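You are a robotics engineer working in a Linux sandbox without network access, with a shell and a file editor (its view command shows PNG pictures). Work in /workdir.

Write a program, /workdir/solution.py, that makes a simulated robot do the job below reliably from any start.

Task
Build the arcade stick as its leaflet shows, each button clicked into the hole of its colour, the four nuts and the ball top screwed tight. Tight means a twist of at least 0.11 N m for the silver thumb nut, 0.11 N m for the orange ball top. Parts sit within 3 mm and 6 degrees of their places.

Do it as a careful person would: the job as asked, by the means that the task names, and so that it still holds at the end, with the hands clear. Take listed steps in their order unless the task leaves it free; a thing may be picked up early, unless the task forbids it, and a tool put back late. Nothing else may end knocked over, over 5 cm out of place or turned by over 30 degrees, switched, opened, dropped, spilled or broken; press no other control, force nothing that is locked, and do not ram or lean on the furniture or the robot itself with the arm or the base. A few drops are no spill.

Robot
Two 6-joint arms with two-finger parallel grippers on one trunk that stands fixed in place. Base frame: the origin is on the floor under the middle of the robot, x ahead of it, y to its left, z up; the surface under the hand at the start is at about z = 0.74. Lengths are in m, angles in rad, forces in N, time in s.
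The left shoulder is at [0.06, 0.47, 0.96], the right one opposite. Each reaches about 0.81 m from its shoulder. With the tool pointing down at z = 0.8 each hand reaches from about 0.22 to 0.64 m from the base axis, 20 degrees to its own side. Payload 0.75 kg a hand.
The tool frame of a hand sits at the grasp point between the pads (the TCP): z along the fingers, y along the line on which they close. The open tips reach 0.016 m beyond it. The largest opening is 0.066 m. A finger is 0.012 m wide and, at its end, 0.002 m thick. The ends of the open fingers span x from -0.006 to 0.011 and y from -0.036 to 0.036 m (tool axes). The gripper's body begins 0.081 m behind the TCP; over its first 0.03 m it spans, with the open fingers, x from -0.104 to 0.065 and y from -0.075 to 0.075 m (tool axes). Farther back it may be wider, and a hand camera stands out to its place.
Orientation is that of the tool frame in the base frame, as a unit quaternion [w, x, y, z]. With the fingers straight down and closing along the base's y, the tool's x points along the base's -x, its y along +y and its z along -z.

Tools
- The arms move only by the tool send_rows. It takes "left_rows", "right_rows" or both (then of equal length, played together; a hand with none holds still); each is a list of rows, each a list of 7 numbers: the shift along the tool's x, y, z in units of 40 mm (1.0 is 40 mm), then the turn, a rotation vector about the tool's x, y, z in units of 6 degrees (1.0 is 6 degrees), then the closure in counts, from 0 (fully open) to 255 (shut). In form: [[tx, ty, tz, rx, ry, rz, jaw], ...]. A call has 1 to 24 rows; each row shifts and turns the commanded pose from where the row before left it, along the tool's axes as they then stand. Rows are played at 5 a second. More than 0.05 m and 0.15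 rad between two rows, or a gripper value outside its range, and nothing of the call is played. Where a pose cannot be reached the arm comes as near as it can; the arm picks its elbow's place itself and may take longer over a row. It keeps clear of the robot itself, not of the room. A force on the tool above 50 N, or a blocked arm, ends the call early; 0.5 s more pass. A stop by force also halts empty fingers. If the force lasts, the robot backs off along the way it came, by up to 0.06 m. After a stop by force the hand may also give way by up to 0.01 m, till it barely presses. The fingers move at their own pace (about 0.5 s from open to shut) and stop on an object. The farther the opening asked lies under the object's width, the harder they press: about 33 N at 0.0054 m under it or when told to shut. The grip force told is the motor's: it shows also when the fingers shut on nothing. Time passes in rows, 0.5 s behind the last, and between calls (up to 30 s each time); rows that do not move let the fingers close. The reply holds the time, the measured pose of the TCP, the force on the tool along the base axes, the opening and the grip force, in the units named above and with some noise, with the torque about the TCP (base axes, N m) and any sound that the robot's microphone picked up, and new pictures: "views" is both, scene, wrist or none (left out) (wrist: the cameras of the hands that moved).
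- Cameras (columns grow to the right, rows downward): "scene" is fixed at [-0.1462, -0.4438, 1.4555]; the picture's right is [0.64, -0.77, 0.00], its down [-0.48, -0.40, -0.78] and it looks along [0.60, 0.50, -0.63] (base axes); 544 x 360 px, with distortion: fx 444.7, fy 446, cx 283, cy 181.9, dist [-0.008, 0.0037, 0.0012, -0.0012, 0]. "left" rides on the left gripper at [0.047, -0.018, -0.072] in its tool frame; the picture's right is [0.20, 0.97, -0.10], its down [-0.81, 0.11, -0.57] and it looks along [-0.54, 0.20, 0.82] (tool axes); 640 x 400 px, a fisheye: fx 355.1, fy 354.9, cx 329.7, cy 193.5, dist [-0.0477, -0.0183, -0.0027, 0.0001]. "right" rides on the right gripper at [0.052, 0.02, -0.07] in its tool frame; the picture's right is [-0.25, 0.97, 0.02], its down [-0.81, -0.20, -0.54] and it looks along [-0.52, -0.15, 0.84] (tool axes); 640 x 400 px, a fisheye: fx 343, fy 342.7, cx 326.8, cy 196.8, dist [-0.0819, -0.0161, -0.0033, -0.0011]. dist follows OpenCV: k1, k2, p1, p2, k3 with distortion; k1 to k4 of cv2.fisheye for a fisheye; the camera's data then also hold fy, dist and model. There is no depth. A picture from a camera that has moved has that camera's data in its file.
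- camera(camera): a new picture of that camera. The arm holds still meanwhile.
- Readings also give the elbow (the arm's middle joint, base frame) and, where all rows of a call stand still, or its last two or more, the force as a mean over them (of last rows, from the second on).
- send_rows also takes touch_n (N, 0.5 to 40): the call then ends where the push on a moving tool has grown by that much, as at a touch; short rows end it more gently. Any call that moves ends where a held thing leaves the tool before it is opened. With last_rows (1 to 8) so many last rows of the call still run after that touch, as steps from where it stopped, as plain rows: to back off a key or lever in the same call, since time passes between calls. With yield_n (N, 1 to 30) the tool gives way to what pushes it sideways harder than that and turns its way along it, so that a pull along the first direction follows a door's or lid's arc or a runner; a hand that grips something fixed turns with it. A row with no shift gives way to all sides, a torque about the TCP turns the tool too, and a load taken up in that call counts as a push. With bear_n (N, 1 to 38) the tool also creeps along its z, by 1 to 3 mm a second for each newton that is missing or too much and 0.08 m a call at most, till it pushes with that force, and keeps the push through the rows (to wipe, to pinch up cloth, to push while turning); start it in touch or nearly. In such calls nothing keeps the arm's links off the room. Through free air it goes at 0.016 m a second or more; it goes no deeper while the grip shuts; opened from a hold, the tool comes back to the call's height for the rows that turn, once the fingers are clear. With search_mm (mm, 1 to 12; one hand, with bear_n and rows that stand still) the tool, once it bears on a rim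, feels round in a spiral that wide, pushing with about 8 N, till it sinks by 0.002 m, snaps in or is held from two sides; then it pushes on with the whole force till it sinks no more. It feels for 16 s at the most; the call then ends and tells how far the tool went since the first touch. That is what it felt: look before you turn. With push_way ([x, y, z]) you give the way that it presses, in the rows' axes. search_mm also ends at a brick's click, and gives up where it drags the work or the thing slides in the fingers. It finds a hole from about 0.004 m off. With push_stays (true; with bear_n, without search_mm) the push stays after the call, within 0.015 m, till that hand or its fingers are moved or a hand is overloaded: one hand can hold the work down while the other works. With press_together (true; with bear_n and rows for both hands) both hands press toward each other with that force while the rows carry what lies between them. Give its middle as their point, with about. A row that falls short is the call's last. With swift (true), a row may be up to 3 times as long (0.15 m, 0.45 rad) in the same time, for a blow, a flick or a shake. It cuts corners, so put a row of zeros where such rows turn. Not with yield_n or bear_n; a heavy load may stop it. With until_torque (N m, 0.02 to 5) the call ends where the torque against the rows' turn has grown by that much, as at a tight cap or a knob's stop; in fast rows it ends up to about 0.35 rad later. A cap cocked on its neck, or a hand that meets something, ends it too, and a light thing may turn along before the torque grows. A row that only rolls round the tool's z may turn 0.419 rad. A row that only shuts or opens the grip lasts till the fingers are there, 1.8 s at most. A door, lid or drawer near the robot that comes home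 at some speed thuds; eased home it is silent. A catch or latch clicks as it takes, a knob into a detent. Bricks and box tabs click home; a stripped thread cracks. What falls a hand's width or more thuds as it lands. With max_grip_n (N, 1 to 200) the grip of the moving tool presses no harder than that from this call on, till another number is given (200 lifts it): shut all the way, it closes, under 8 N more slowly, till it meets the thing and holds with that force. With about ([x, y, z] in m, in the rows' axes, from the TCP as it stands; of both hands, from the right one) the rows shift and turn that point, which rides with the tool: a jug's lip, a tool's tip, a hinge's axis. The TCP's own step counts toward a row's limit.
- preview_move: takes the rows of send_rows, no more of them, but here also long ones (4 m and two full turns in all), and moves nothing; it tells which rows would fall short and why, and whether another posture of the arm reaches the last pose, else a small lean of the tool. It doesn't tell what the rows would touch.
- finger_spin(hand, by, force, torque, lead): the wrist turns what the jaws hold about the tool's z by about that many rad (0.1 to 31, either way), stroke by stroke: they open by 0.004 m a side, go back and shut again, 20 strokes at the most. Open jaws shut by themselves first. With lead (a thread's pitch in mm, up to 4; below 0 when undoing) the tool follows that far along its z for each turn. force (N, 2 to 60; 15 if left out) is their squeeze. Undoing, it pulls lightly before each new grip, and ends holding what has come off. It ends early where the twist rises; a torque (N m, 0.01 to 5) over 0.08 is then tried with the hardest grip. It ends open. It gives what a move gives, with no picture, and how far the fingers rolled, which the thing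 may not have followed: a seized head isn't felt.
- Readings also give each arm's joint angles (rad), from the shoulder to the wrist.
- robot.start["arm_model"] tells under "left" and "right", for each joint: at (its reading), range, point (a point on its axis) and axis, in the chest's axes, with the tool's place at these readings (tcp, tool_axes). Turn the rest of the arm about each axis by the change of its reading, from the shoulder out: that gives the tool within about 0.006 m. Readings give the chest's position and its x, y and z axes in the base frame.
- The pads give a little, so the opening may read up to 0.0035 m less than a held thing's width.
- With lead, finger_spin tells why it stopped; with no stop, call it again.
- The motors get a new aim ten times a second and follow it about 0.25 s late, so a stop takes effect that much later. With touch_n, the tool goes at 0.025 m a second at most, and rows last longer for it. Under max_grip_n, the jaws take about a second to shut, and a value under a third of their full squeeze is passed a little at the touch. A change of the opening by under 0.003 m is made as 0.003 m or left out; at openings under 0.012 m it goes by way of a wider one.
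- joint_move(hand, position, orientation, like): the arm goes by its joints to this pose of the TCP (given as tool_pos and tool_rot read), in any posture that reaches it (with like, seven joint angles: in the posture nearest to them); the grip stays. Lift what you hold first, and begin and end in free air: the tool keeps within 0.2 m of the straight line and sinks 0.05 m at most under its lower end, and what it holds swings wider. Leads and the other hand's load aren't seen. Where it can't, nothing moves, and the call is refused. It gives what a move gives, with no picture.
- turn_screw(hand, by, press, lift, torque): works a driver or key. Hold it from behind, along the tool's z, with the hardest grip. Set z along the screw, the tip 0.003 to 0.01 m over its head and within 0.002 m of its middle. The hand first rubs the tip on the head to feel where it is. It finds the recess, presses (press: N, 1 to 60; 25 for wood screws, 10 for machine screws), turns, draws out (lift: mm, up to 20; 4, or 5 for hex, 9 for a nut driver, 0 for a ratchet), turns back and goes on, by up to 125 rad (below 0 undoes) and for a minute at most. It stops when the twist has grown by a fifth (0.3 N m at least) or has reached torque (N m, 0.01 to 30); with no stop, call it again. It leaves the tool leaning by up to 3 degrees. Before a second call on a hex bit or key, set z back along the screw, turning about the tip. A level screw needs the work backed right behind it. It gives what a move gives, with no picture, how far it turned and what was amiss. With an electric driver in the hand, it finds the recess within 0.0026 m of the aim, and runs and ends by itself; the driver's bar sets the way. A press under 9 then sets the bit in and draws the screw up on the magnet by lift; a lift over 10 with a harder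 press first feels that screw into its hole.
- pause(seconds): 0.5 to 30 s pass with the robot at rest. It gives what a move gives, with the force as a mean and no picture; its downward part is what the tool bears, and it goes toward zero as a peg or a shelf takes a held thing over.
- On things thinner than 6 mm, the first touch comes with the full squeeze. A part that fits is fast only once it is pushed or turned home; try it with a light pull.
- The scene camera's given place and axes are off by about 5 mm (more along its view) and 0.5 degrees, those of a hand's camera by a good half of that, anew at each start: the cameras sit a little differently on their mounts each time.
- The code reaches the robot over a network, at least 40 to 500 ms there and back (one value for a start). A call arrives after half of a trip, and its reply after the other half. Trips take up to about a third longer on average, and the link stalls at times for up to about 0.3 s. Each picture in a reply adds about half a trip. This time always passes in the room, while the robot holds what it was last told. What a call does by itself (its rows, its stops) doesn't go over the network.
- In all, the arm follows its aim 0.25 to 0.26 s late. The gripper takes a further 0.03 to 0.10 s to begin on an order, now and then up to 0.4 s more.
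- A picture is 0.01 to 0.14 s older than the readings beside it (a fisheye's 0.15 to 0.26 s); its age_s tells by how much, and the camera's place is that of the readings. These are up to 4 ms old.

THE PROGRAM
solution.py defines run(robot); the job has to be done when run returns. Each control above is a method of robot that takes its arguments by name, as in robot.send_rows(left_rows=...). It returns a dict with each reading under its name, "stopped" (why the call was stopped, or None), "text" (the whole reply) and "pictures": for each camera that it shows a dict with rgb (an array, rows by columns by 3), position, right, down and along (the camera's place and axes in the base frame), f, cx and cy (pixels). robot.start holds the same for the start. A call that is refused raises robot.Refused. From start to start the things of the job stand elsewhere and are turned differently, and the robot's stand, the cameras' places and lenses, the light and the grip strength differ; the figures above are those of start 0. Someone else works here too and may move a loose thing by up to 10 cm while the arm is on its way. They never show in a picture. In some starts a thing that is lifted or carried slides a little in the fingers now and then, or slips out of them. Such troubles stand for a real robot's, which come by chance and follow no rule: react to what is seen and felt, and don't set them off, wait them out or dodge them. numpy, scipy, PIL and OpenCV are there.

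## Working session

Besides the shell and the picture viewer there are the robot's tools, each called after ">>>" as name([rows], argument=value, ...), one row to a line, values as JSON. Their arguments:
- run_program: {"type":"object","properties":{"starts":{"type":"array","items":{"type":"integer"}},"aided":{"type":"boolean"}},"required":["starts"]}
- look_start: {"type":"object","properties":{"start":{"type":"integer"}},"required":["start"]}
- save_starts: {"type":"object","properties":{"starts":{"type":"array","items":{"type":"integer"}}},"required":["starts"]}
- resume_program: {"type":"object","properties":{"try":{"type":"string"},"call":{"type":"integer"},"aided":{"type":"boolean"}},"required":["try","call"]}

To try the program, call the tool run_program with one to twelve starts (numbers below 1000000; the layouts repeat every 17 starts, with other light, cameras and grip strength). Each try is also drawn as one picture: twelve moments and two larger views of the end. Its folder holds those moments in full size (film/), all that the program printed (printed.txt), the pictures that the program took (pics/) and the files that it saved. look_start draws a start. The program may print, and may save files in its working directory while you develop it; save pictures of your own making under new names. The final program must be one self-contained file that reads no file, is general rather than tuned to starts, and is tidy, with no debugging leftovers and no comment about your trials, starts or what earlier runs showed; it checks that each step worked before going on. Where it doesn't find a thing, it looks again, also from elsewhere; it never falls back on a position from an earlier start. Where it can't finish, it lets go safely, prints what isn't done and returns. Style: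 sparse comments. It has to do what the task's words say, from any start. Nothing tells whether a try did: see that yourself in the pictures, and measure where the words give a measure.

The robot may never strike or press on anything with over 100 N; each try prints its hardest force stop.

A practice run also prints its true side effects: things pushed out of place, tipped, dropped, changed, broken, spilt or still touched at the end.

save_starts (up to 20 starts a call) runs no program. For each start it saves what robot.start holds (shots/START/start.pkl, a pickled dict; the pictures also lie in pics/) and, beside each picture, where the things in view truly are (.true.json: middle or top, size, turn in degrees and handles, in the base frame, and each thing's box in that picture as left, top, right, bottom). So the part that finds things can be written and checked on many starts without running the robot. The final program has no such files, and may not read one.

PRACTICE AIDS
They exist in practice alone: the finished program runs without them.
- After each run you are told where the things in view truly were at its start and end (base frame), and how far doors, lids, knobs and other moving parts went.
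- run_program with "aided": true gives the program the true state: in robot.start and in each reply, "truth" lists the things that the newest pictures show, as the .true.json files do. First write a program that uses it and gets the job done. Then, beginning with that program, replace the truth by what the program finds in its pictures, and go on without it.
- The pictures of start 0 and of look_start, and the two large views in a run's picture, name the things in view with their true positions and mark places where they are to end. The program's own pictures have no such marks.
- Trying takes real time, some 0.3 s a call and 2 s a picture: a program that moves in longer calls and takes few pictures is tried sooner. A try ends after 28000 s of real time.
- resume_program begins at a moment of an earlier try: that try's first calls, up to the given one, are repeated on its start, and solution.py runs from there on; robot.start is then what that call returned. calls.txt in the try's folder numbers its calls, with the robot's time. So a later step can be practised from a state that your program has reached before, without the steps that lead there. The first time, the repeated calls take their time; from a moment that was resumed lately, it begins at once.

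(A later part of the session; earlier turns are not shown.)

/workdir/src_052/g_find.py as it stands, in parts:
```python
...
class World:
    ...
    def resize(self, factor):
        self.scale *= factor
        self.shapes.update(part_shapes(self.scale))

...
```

View /workdir/v/a.png

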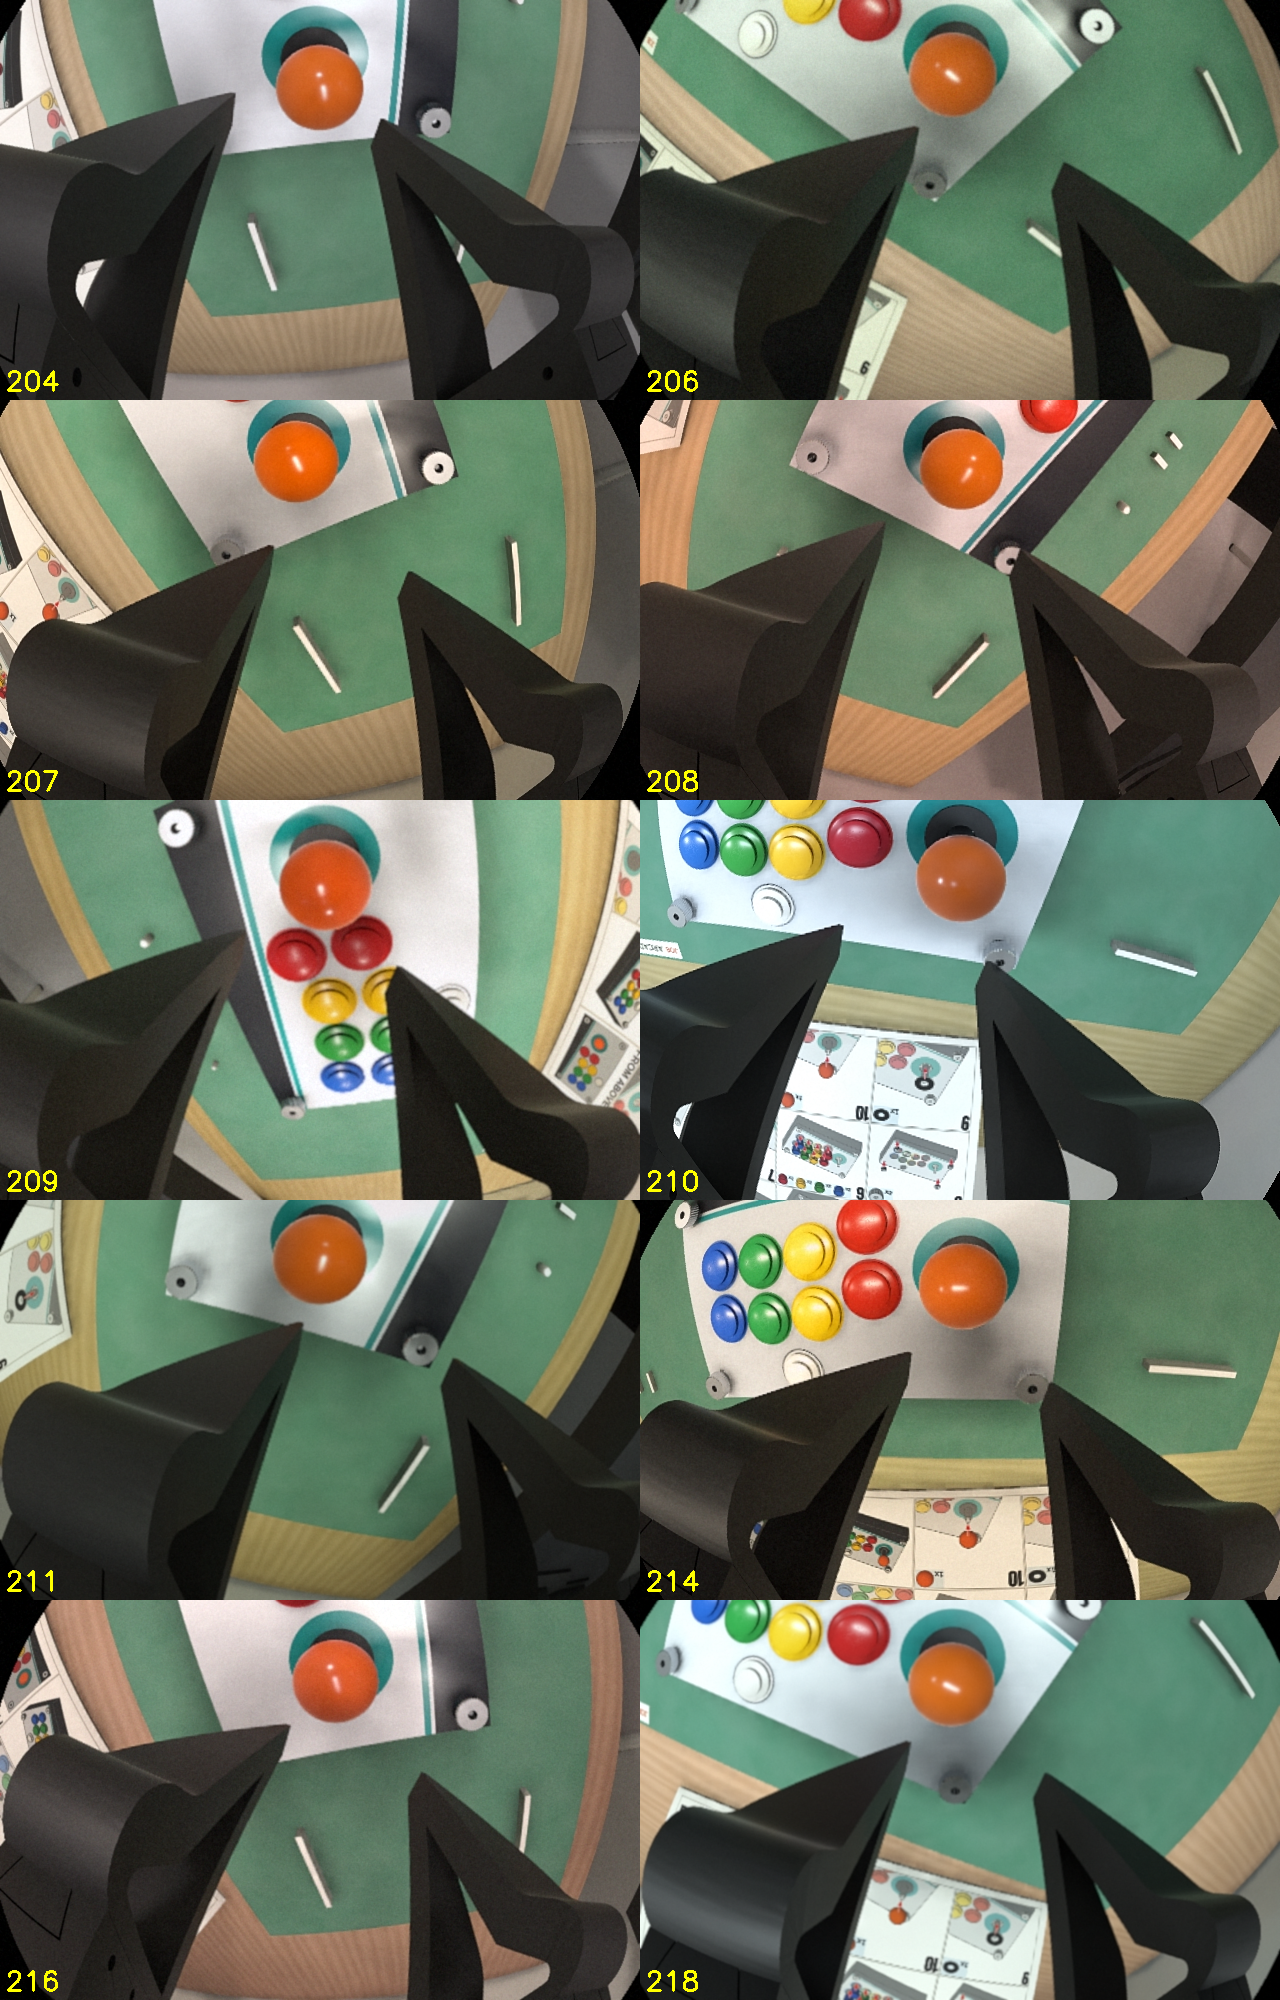

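View /workdir/v/b.png

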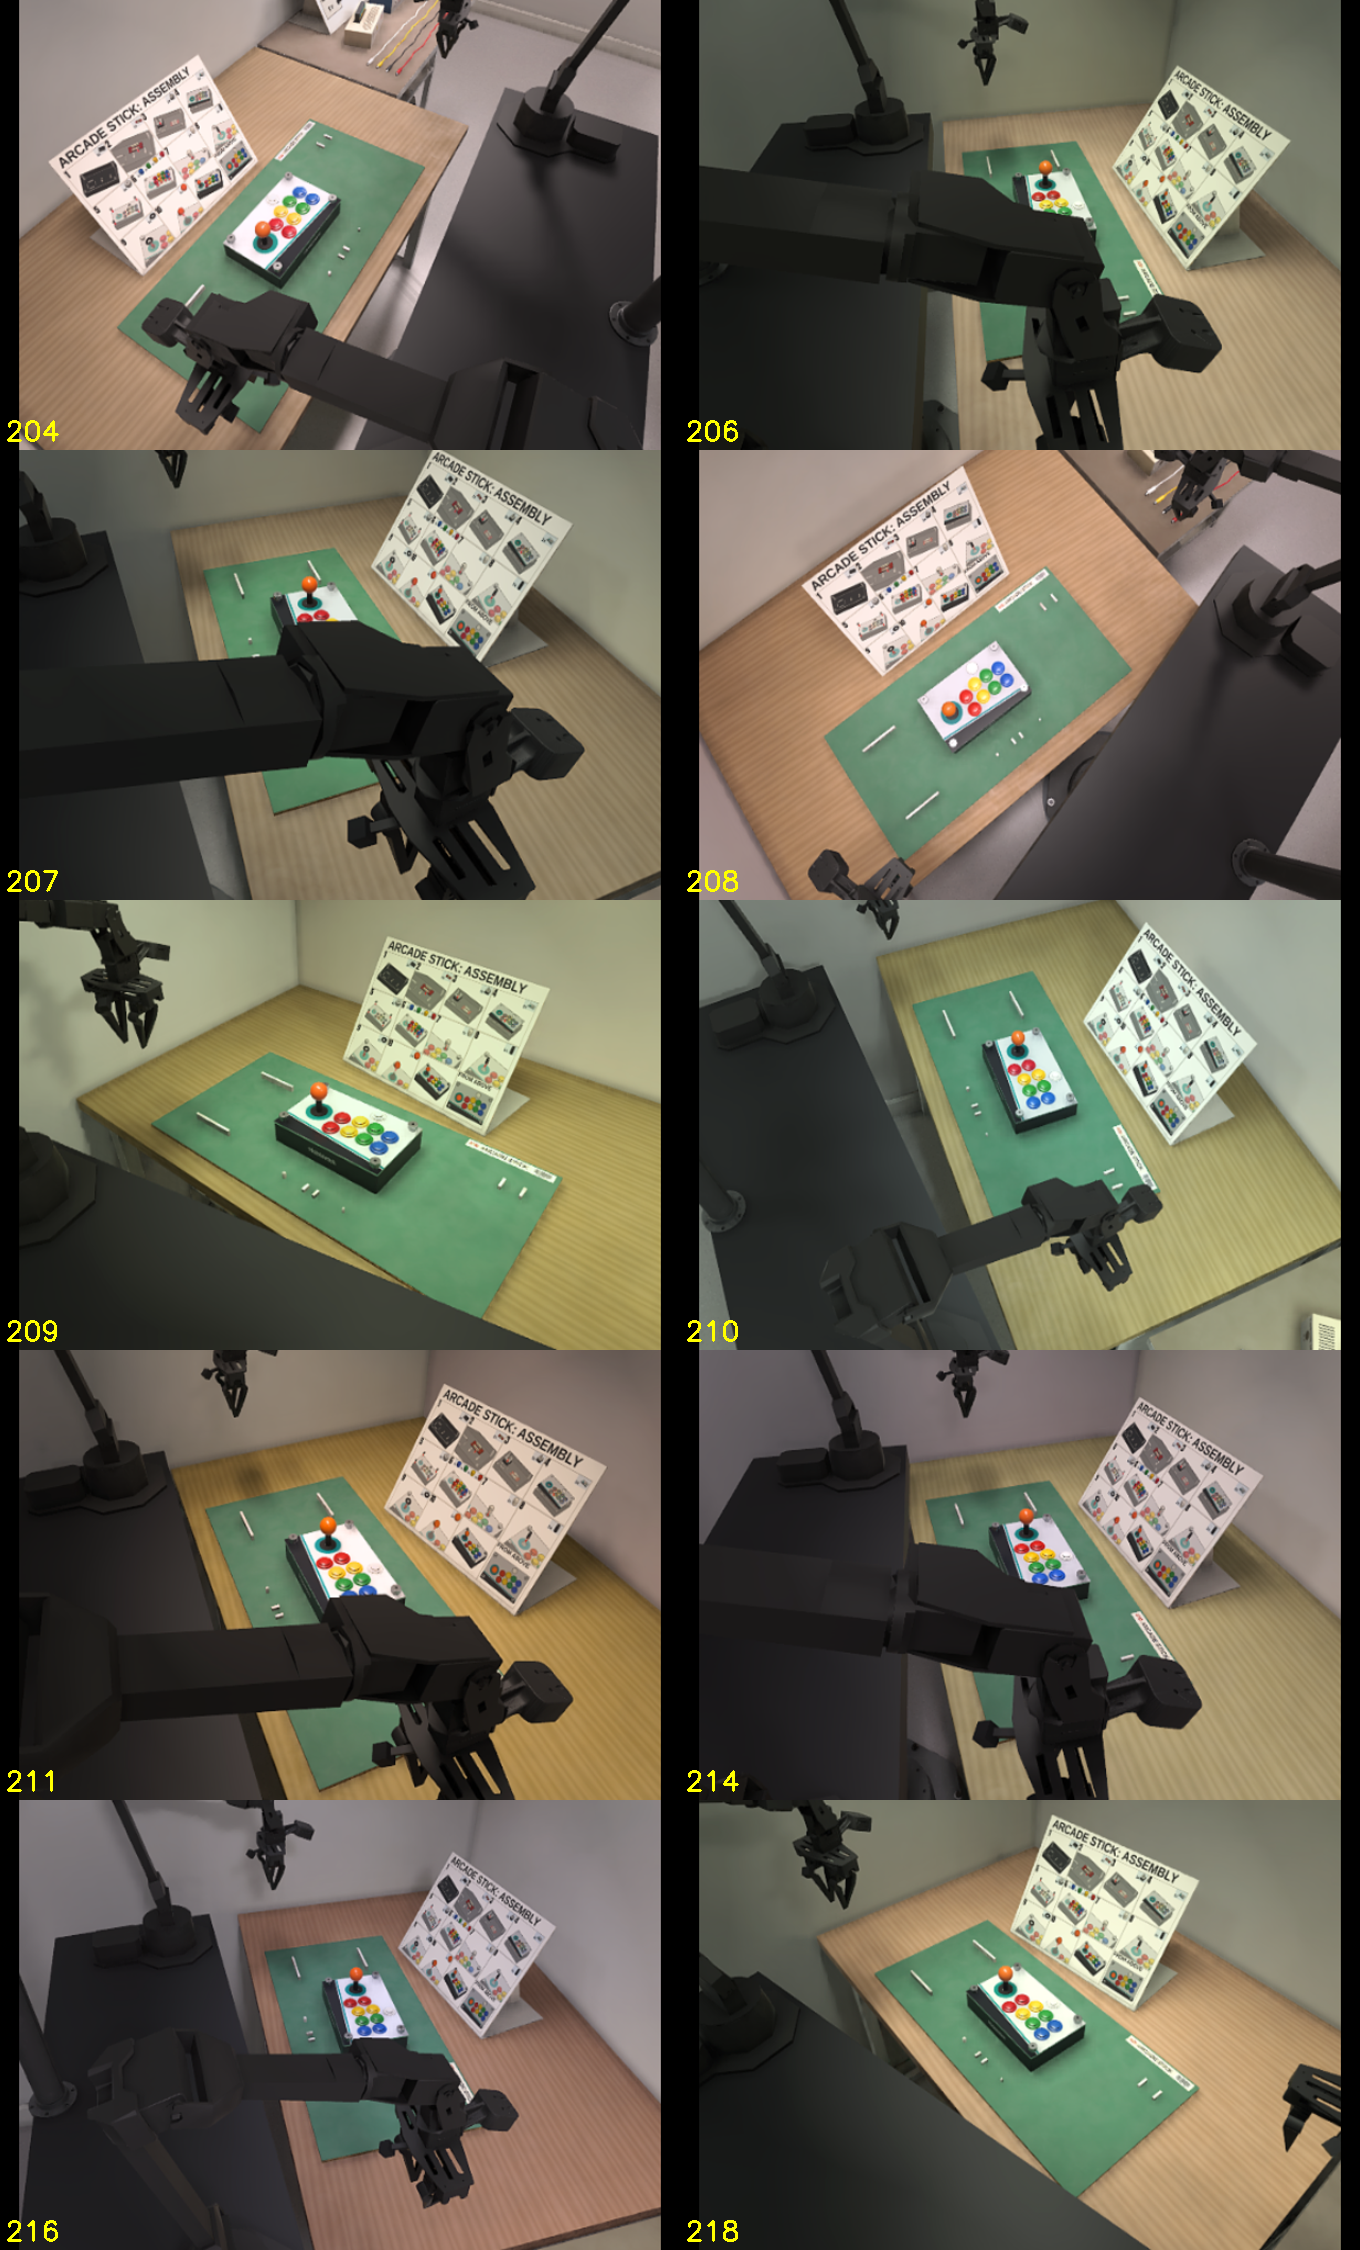

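```bash
cd /workdir && head -5 runs/052_start211/calls.txt | cut -c1-200; grep -n -i -E "left the tool|thud|crack" runs/052_start*/calls.txt | cut -c1-220; for s in 204 206 208 211 214 218; do echo "== $s"; ls runs/052_start$s/pics | grep png | sort -n | sed 's/.png//; s/_left/l/; s/_right/r/; s/_scene/s/' | tr '\n' ' '; echo; done
```

```text
1 2.0 s joint_move
2 3.6 s joint_move
3 4.8 s send_rows
4 5.4 s camera
5 7.6 s send_rows
== 204
000l 000r 000s 004r 007r 009r 012r 014r 017r 020r 022r 025r 027r 032l 034l 037l 039l 042l 044l 047l 049l 052l 054l 059r 067r 069r 082r 084r 090l 092l 094l 097l 099l 101l 104l 106l 108l 111l 115r 117r 120r 122r 124r 126r 129r 131r 133r 135r 140l 148l 151l 161l 163l 170l 173l 183l 190r 197r 199r 306r 311l 318l 320l 385l 387l 394l 397l 457r 461l 468l 470l 508l 511l 518l 520l 539r 546r 548r 556l 563l 565l 585l 591l 593l 612r 619r 621r 638l 645l 647l 666r 673r 676r 694r 701r 703r 726r 735r 737r 759l 765l 767l 780l 798l 820l 827l 829l 841l 843l 849l 851l 869l 874r 883r 885r 895l 903l 905l 947l 
== 206
000l 000r 000s 004r 007r 009r 011r 014r 017r 020r 022r 025r 027r 032l 034l 037l 039l 042l 044l 047l 049l 052l 054l 060r 068r 071r 085l 091l 094l 106l 110r 119r 121r 133l 140l 143l 154l 156l 163l 165l 176l 179l 187l 189l 313l 315l 321l 323l 419l 421l 428l 430l 530l 535l 543l 546l 637l 639l 646l 648l 666r 673r 675r 685l 692l 694l 714l 721l 723l 739l 747l 749l 765l 773l 775l 794r 800r 802r 812l 819l 821l 836l 845l 847l 863r 871r 873r 896r 902r 905r 914l 921l 923l 938l 947l 949l 966l 977l 979l 988l 990l 1000l 1003l 1011l 1013l 1059l 
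== 208
000l 000r 000s 004r 007r 009r 012r 014r 017r 020r 022r 025r 027r 032l 035l 037l 039l 042l 045l 048l 050l 053l 055l 061r 070r 073r 086l 090r 096r 099r 110l 118l 120l 132l 134l 141l 143l 153l 158r 165r 167r 265r 270l 278l 280l 325l 328l 335l 337l 378l 380l 387l 389l 428l 431l 437l 439l 454l 461l 463l 478r 484r 486r 496l 503l 505l 524r 530r 532r 552r 559r 561r 580r 588r 591r 609l 615l 617l 635r 642r 644r 658r 664r 666r 675l 682l 684l 698l 705l 707l 720l 722l 728l 730l 742l 744l 753l 755l 794l 
== 211
000l 000r 000s 004r 007r 009r 012r 014r 017r 020r 022r 025r 027r 032l 035l 037l 040l 042l 045l 048l 050l 053l 055l 061r 068r 071r 083r 086r 095r 097r 108l 115l 117l 128l 130l 136l 146l 148l 150l 152l 155l 157l 159l 162l 164l 166l 170r 173r 175r 177r 179r 181r 184r 186r 188r 190r 194l 202l 204l 215l 218r 227r 229r 396r 401l 409l 411l 501l 504l 512l 514l 608r 612l 620l 622l 709l 711l 717l 719l 736r 742r 744r 760l 766l 768l 787r 794r 796r 811l 817l 819l 838r 845r 847r 864r 871r 873r 888r 894r 896r 910r 917r 920r 935l 941l 943l 955l 957l 964l 966l 976l 980r 988r 990r 1003r 1067l 
== 214
000l 000r 000s 004r 007r 009r 012r 014r 017r 020r 022r 025r 027r 032l 035l 037l 039l 042l 045l 048l 050l 053l 055l 060r 069r 073r 085l 092l 095l 105l 107l 115l 118l 128l 131l 137l 140l 151l 154l 161l 164l 293l 298l 304l 306l 380l 382l 388l 391l 461l 463l 469l 471l 537l 539l 545l 547l 563r 570r 572r 580l 588l 590l 605r 612r 614r 624l 631l 633l 649r 655r 657r 679l 686l 688l 704r 712r 715r 730l 738l 740l 757r 766r 768r 785r 794r 797r 812l 817l 819l 821l 823l 825l 827l 829l 832l 834l 836l 840r 842r 844r 846r 848r 850r 852r 854r 856r 858r 861l 867l 869l 881l 883l 890l 892l 904l 907r 913r 915r 925l 933l 935l 981l 
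== 218
000l 000r 000s 004r 007r 009r 012r 014r 017r 020r 022r 025r 027r 032l 034l 037l 039l 042l 044l 047l 049l 052l 054l 059r 067r 070r 084l 093l 095l 106l 111r 121r 123r 134l 140l 143l 154l 156l 164l 166l 178l 180l 187l 189l 335r 338l 346l 348l 472l 474l 481l 484l 573l 575l 581l 583l 673l 676r 683r 685r 694l 703l 705l 722r 728r 732r 749r 755r 757r 767l 774l 776l 791r 797r 800r 818l 824l 826l 844r 850r 853r 869l 876l 879l 893l 902l 904l 918l 928l 930l 932l 934l 936l 938l 940l 942l 944l 946l 950r 952r 954r 956r 958r 960r 962r 964r 966r 968r 972l 979l 981l 994l 1001l 1003l 1014l 1016l 1022l 1024l 1041l 1043l 1051l 1053l 1097l 
```

```bash
cd /workdir && cat > dev/pp.py <<'E'
import sys,glob,cv2,numpy as np
# python3 dev/pp.py 052 out cols 206:873 ...
rows=[];c=int(sys.argv[3])
for a in sys.argv[4:]:
    s,n=a.split(':'); p=[f for f in glob.glob('/workdir/runs/%s_start%s/pics/%03d_*.png'%(sys.argv[1],s,int(n)))][0]
    im=cv2.resize(cv2.imread(p),(640,400)); cv2.putText(im,a,(5,390),0,.9,(0,255,255),2); rows.append(im)
while len(rows)%c: rows.append(np.zeros_like(rows[0]))
cv2.imwrite('/workdir/v/%s.png'%sys.argv[2],np.vstack([np.hstack(rows[i:i+c]) for i in range(0,len(rows),c)]))
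E
python3 dev/pp.py 052 a 3 206:530 206:873 206:966 208:720 208:742 211:128 211:130 211:136 211:194 204:84 204:140 214:812 214:861 218:918 218:972; python3 dev/pp.py 052 b 3 204:161 206:154 208:132 211:128 214:128 218:154; for s in 207 209 210 216; do echo "== $s"; ls runs/052_start$s/pics | grep png | sort -n | sed 's/.png//; s/_left/l/; s/_right/r/; s/_scene/s/' | sed -n 24,44p| tr '\n' ' '; echo; done
```

```text
== 207
060r 067r 070r 084l 092l 094l 106l 109l 115l 118l 129l 132l 139l 142l 151l 153l 160l 162l 277l 280l 288l 
== 209
059r 066r 068r 083l 089l 092l 103l 105l 113l 115l 127l 130l 136l 139l 148l 150l 160l 162l 299l 302l 309l 
== 210
060r 068r 070r 083r 085r 092r 095r 106l 112l 115l 125l 128l 134l 137l 146l 153r 159r 162r 247r 252l 259l 
== 216
059r 067r 070r 083l 090l 092l 111l 122l 125l 132l 136l 147l 150l 156l 159l 168l 171l 178l 180l 293l 295l 
```

View /workdir/v/a.png

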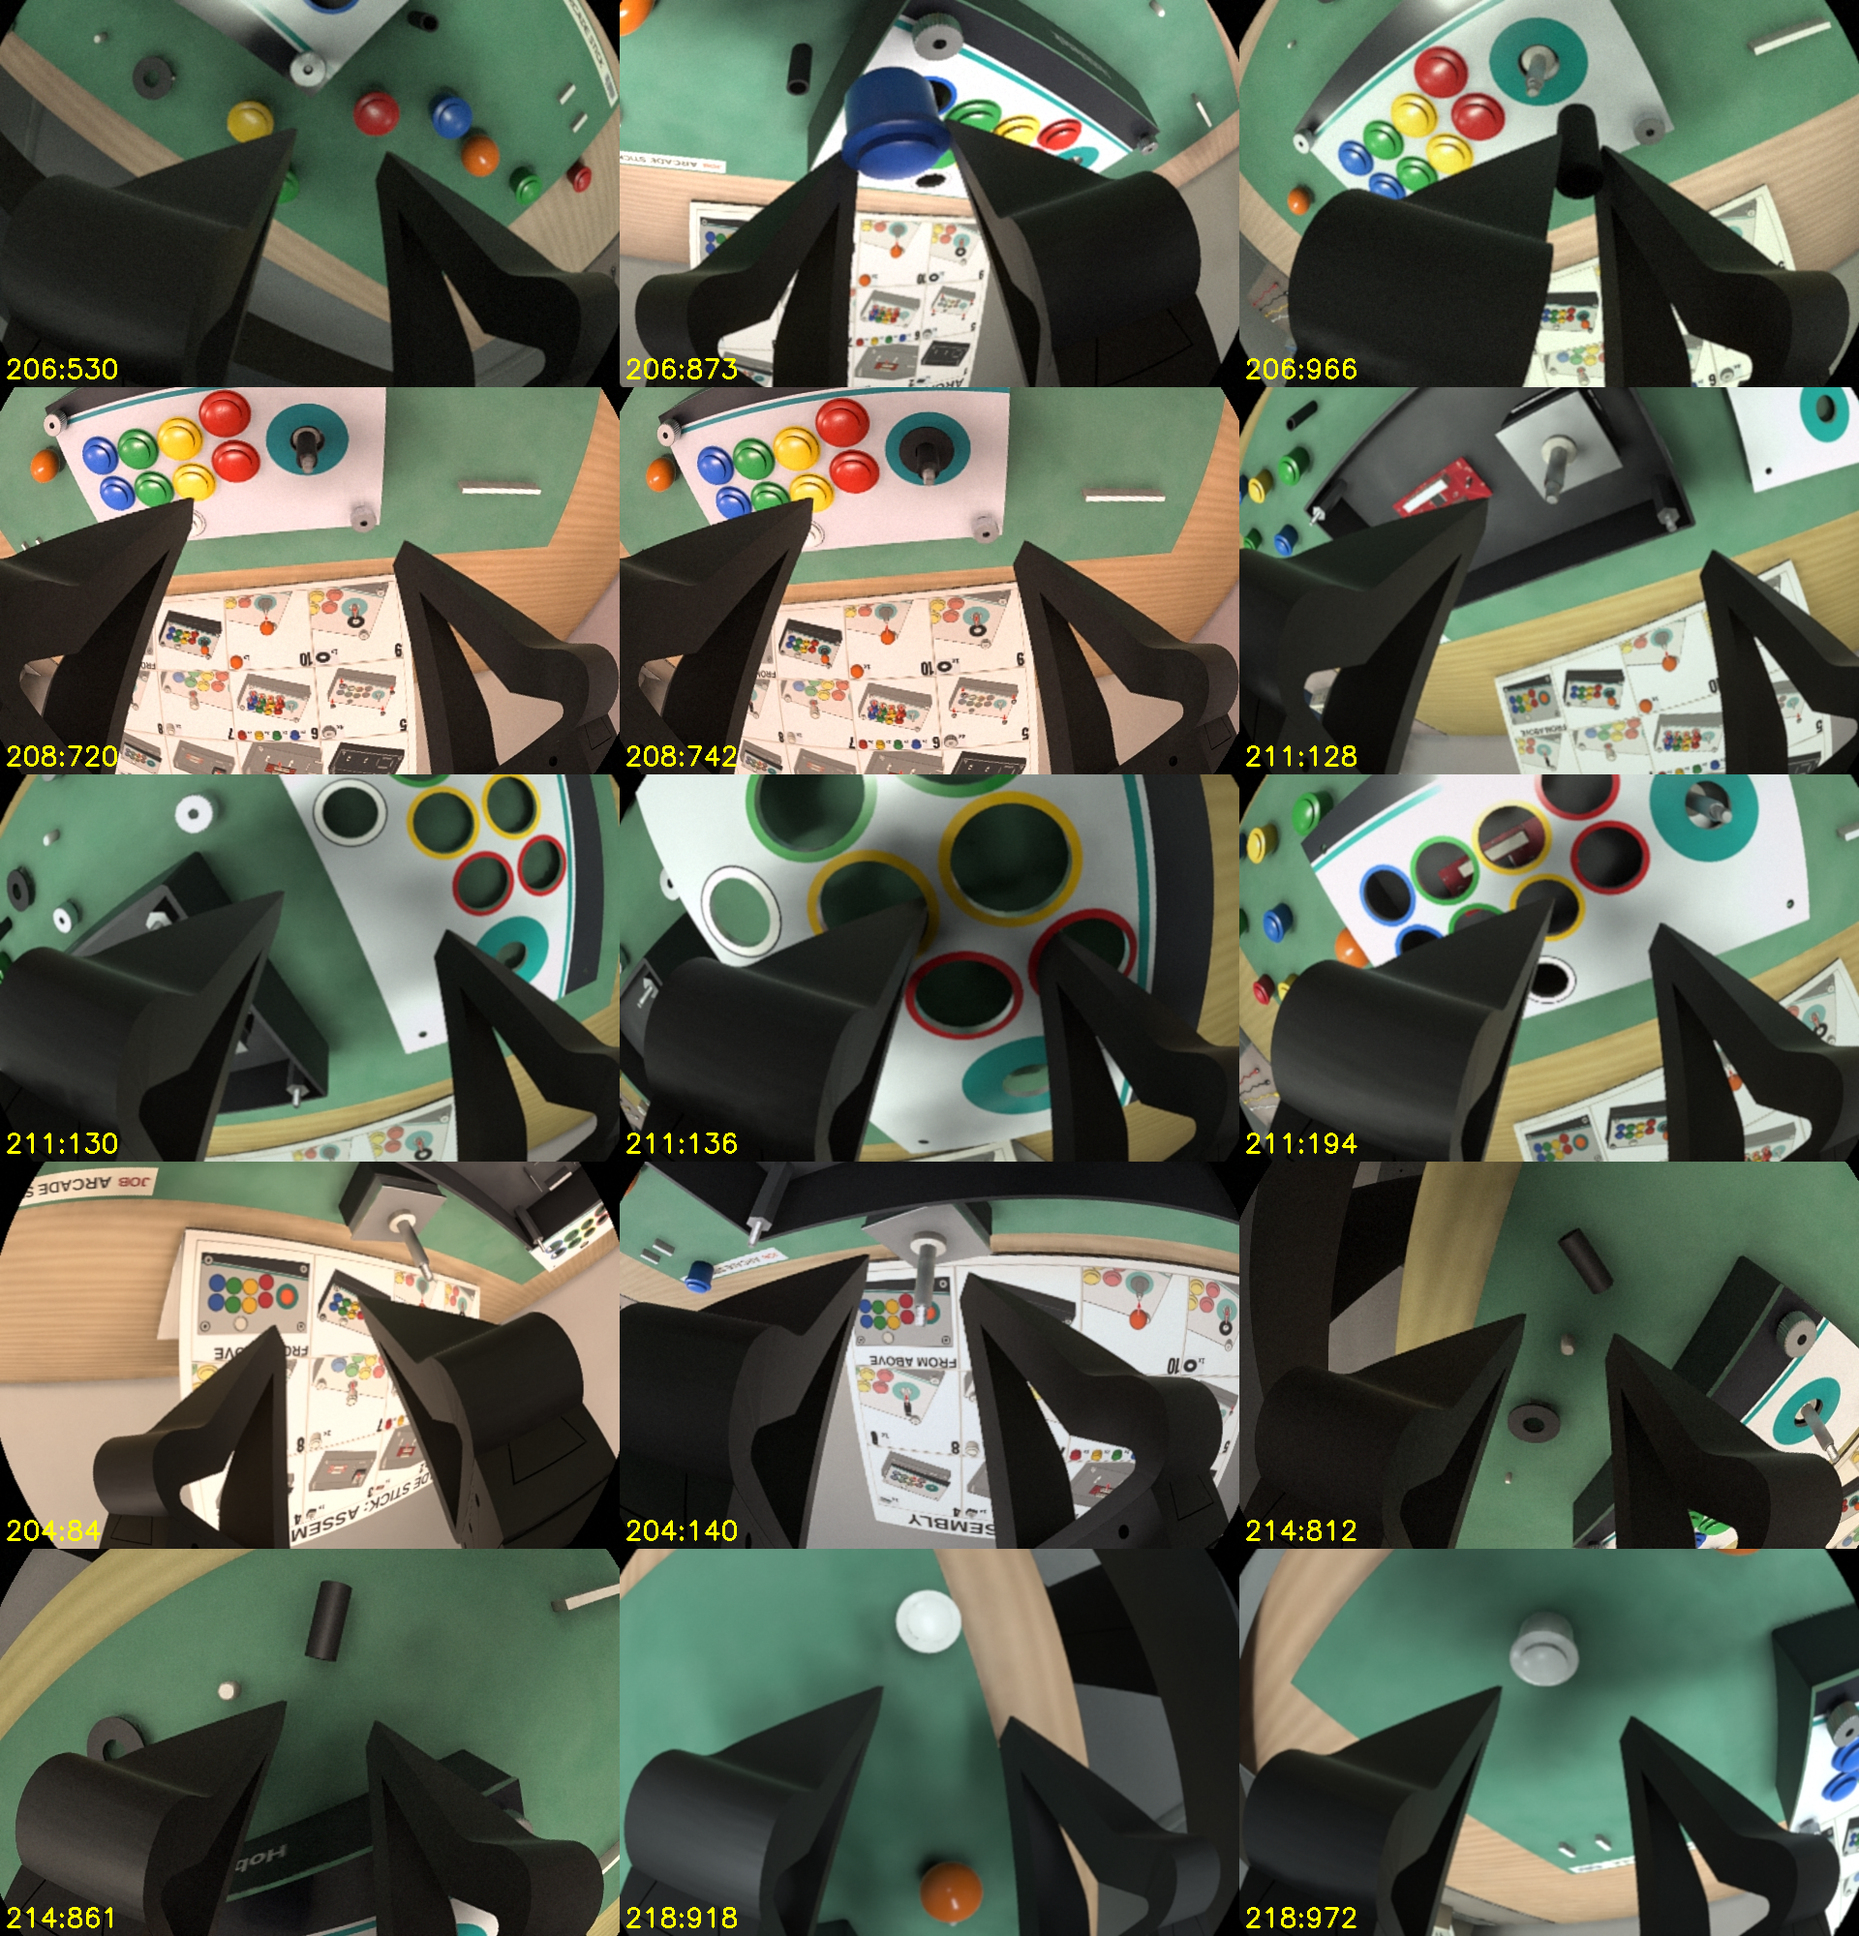

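```bash
cd /workdir && python3 dev/pp.py 052 a 3 204:161 206:106 207:106 208:110 209:103 210:125 211:128 214:105 216:111 218:106 216:132 211:215; python3 dev/pp.py 052 b 3 204:82 206:85 207:84 208:86 209:83 210:83 211:83 214:85 216:83 218:84
```

```text
(no output)
```

View /workdir/v/a.png

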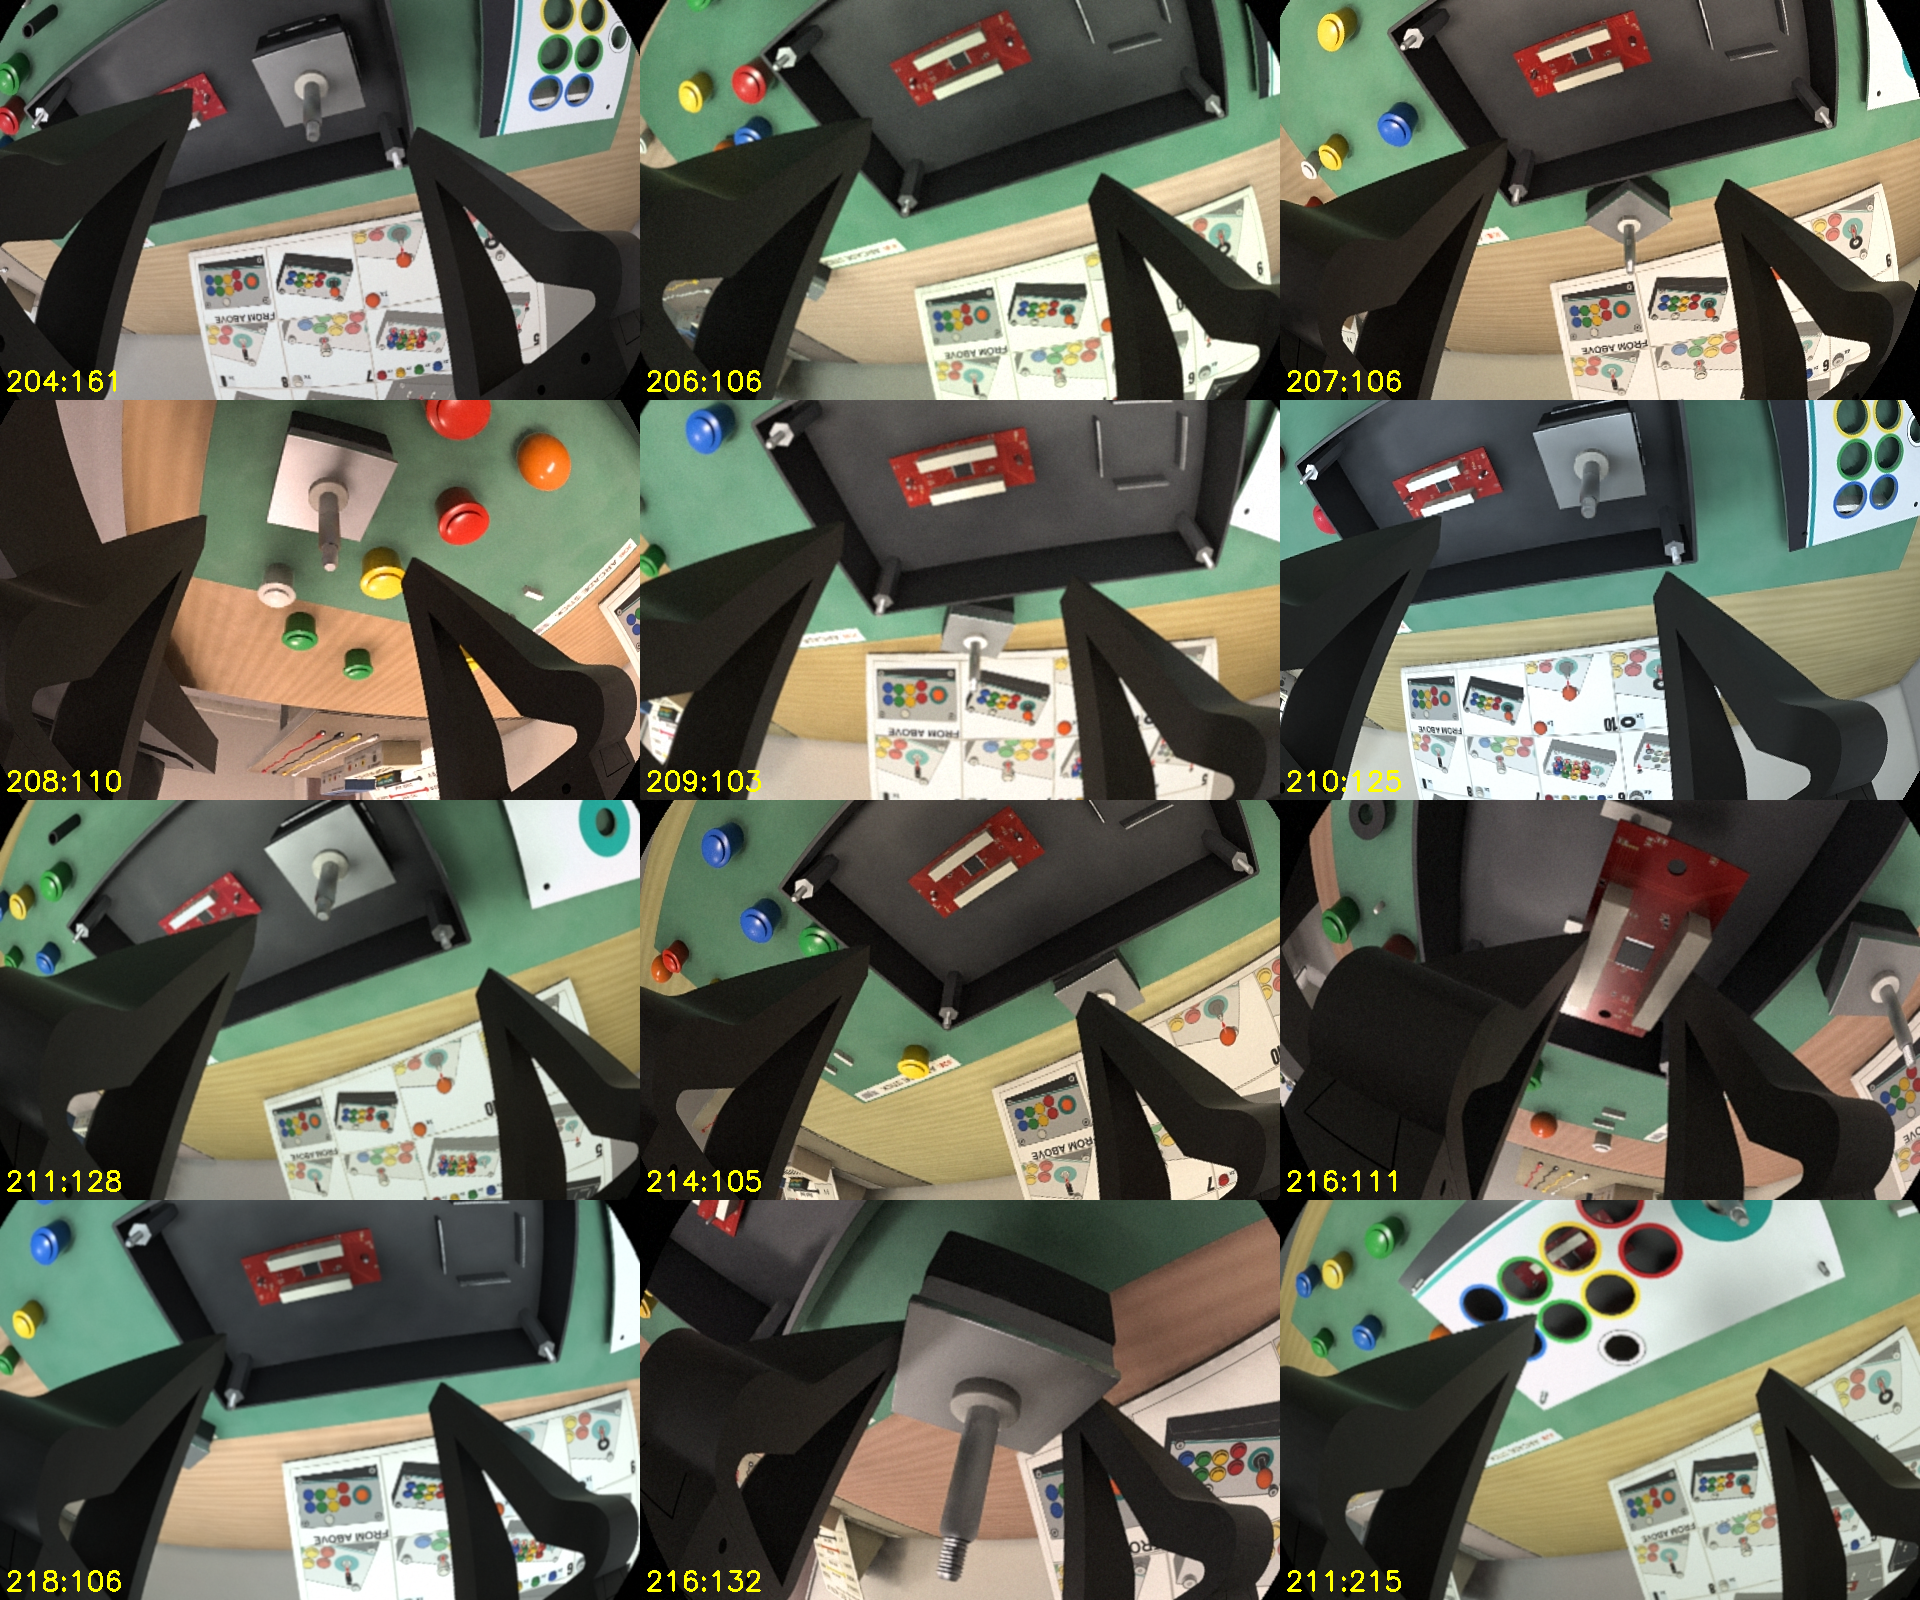

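```bash
cd /workdir && python3 dev/pp.py 052 a 3 206:154 207:129 208:86 208:132 209:127 214:128 216:122 216:147 218:154; cmp solution.py runs/052_start218/solution.py && echo same; grep -n -E '#|"""' solution.py | cut -c1-135 | grep -i -E "trial|earlier|start [0-9]|run [0-9]|debug|todo|layout"; grep -n -E "print\(|open\(|imwrite|import " solution.py
```

```text
same
2:import copy
3:import functools
4:import itertools
5:import time
7:import cv2
8:import numpy as np
9:from scipy import ndimage
10:from scipy.spatial.transform import Rotation
1851:                    print(f"Setback: {trouble}")
1898:                print(f"Setback: {trouble}")
1994:        print(f"The {thing.name} is tight at {strokes.tighten():.2f} N m.")
2011:        print(f"Giving up: {trouble}")
2014:    print("Not done: " + ", ".join(undone) if undone else "The arcade stick is assembled.")
```

View /workdir/v/a.png

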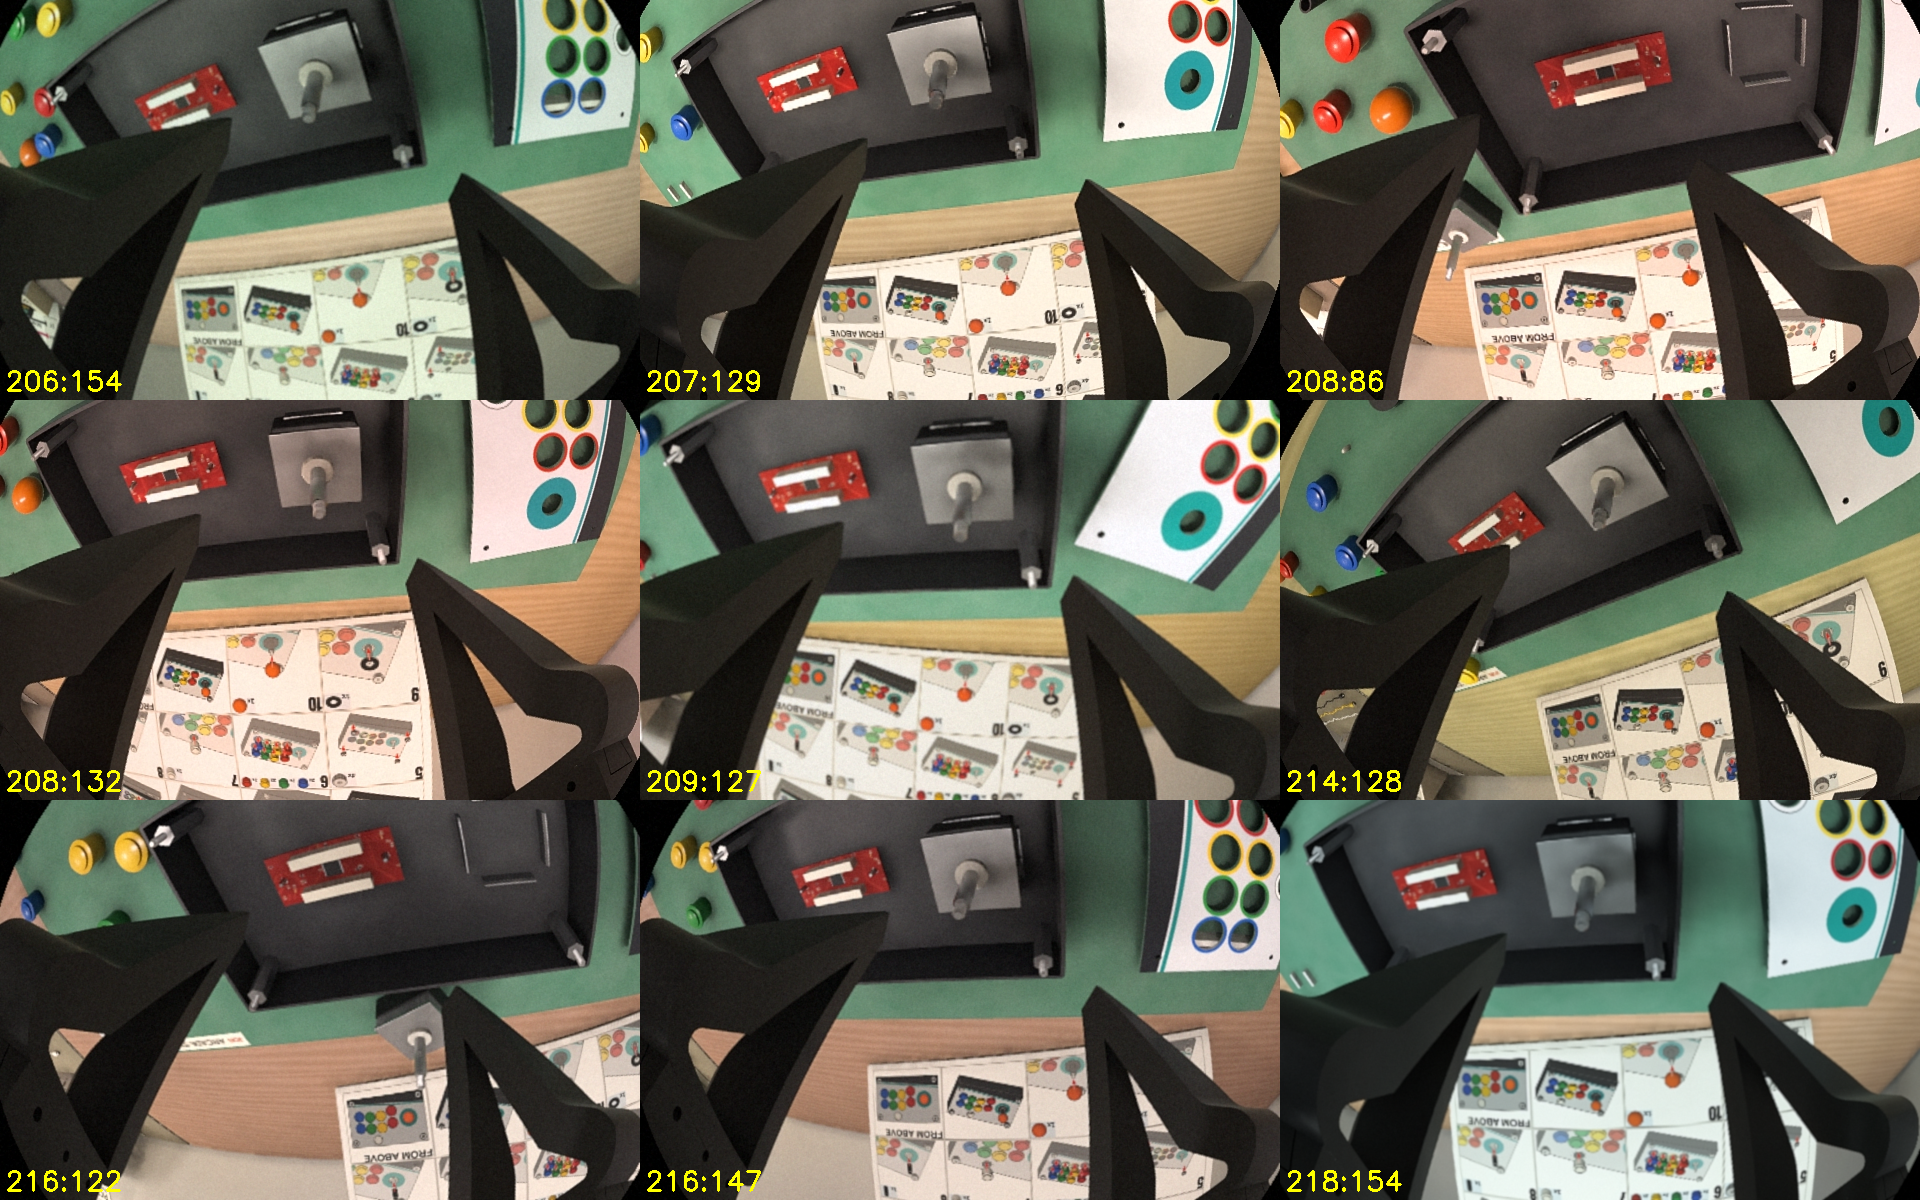

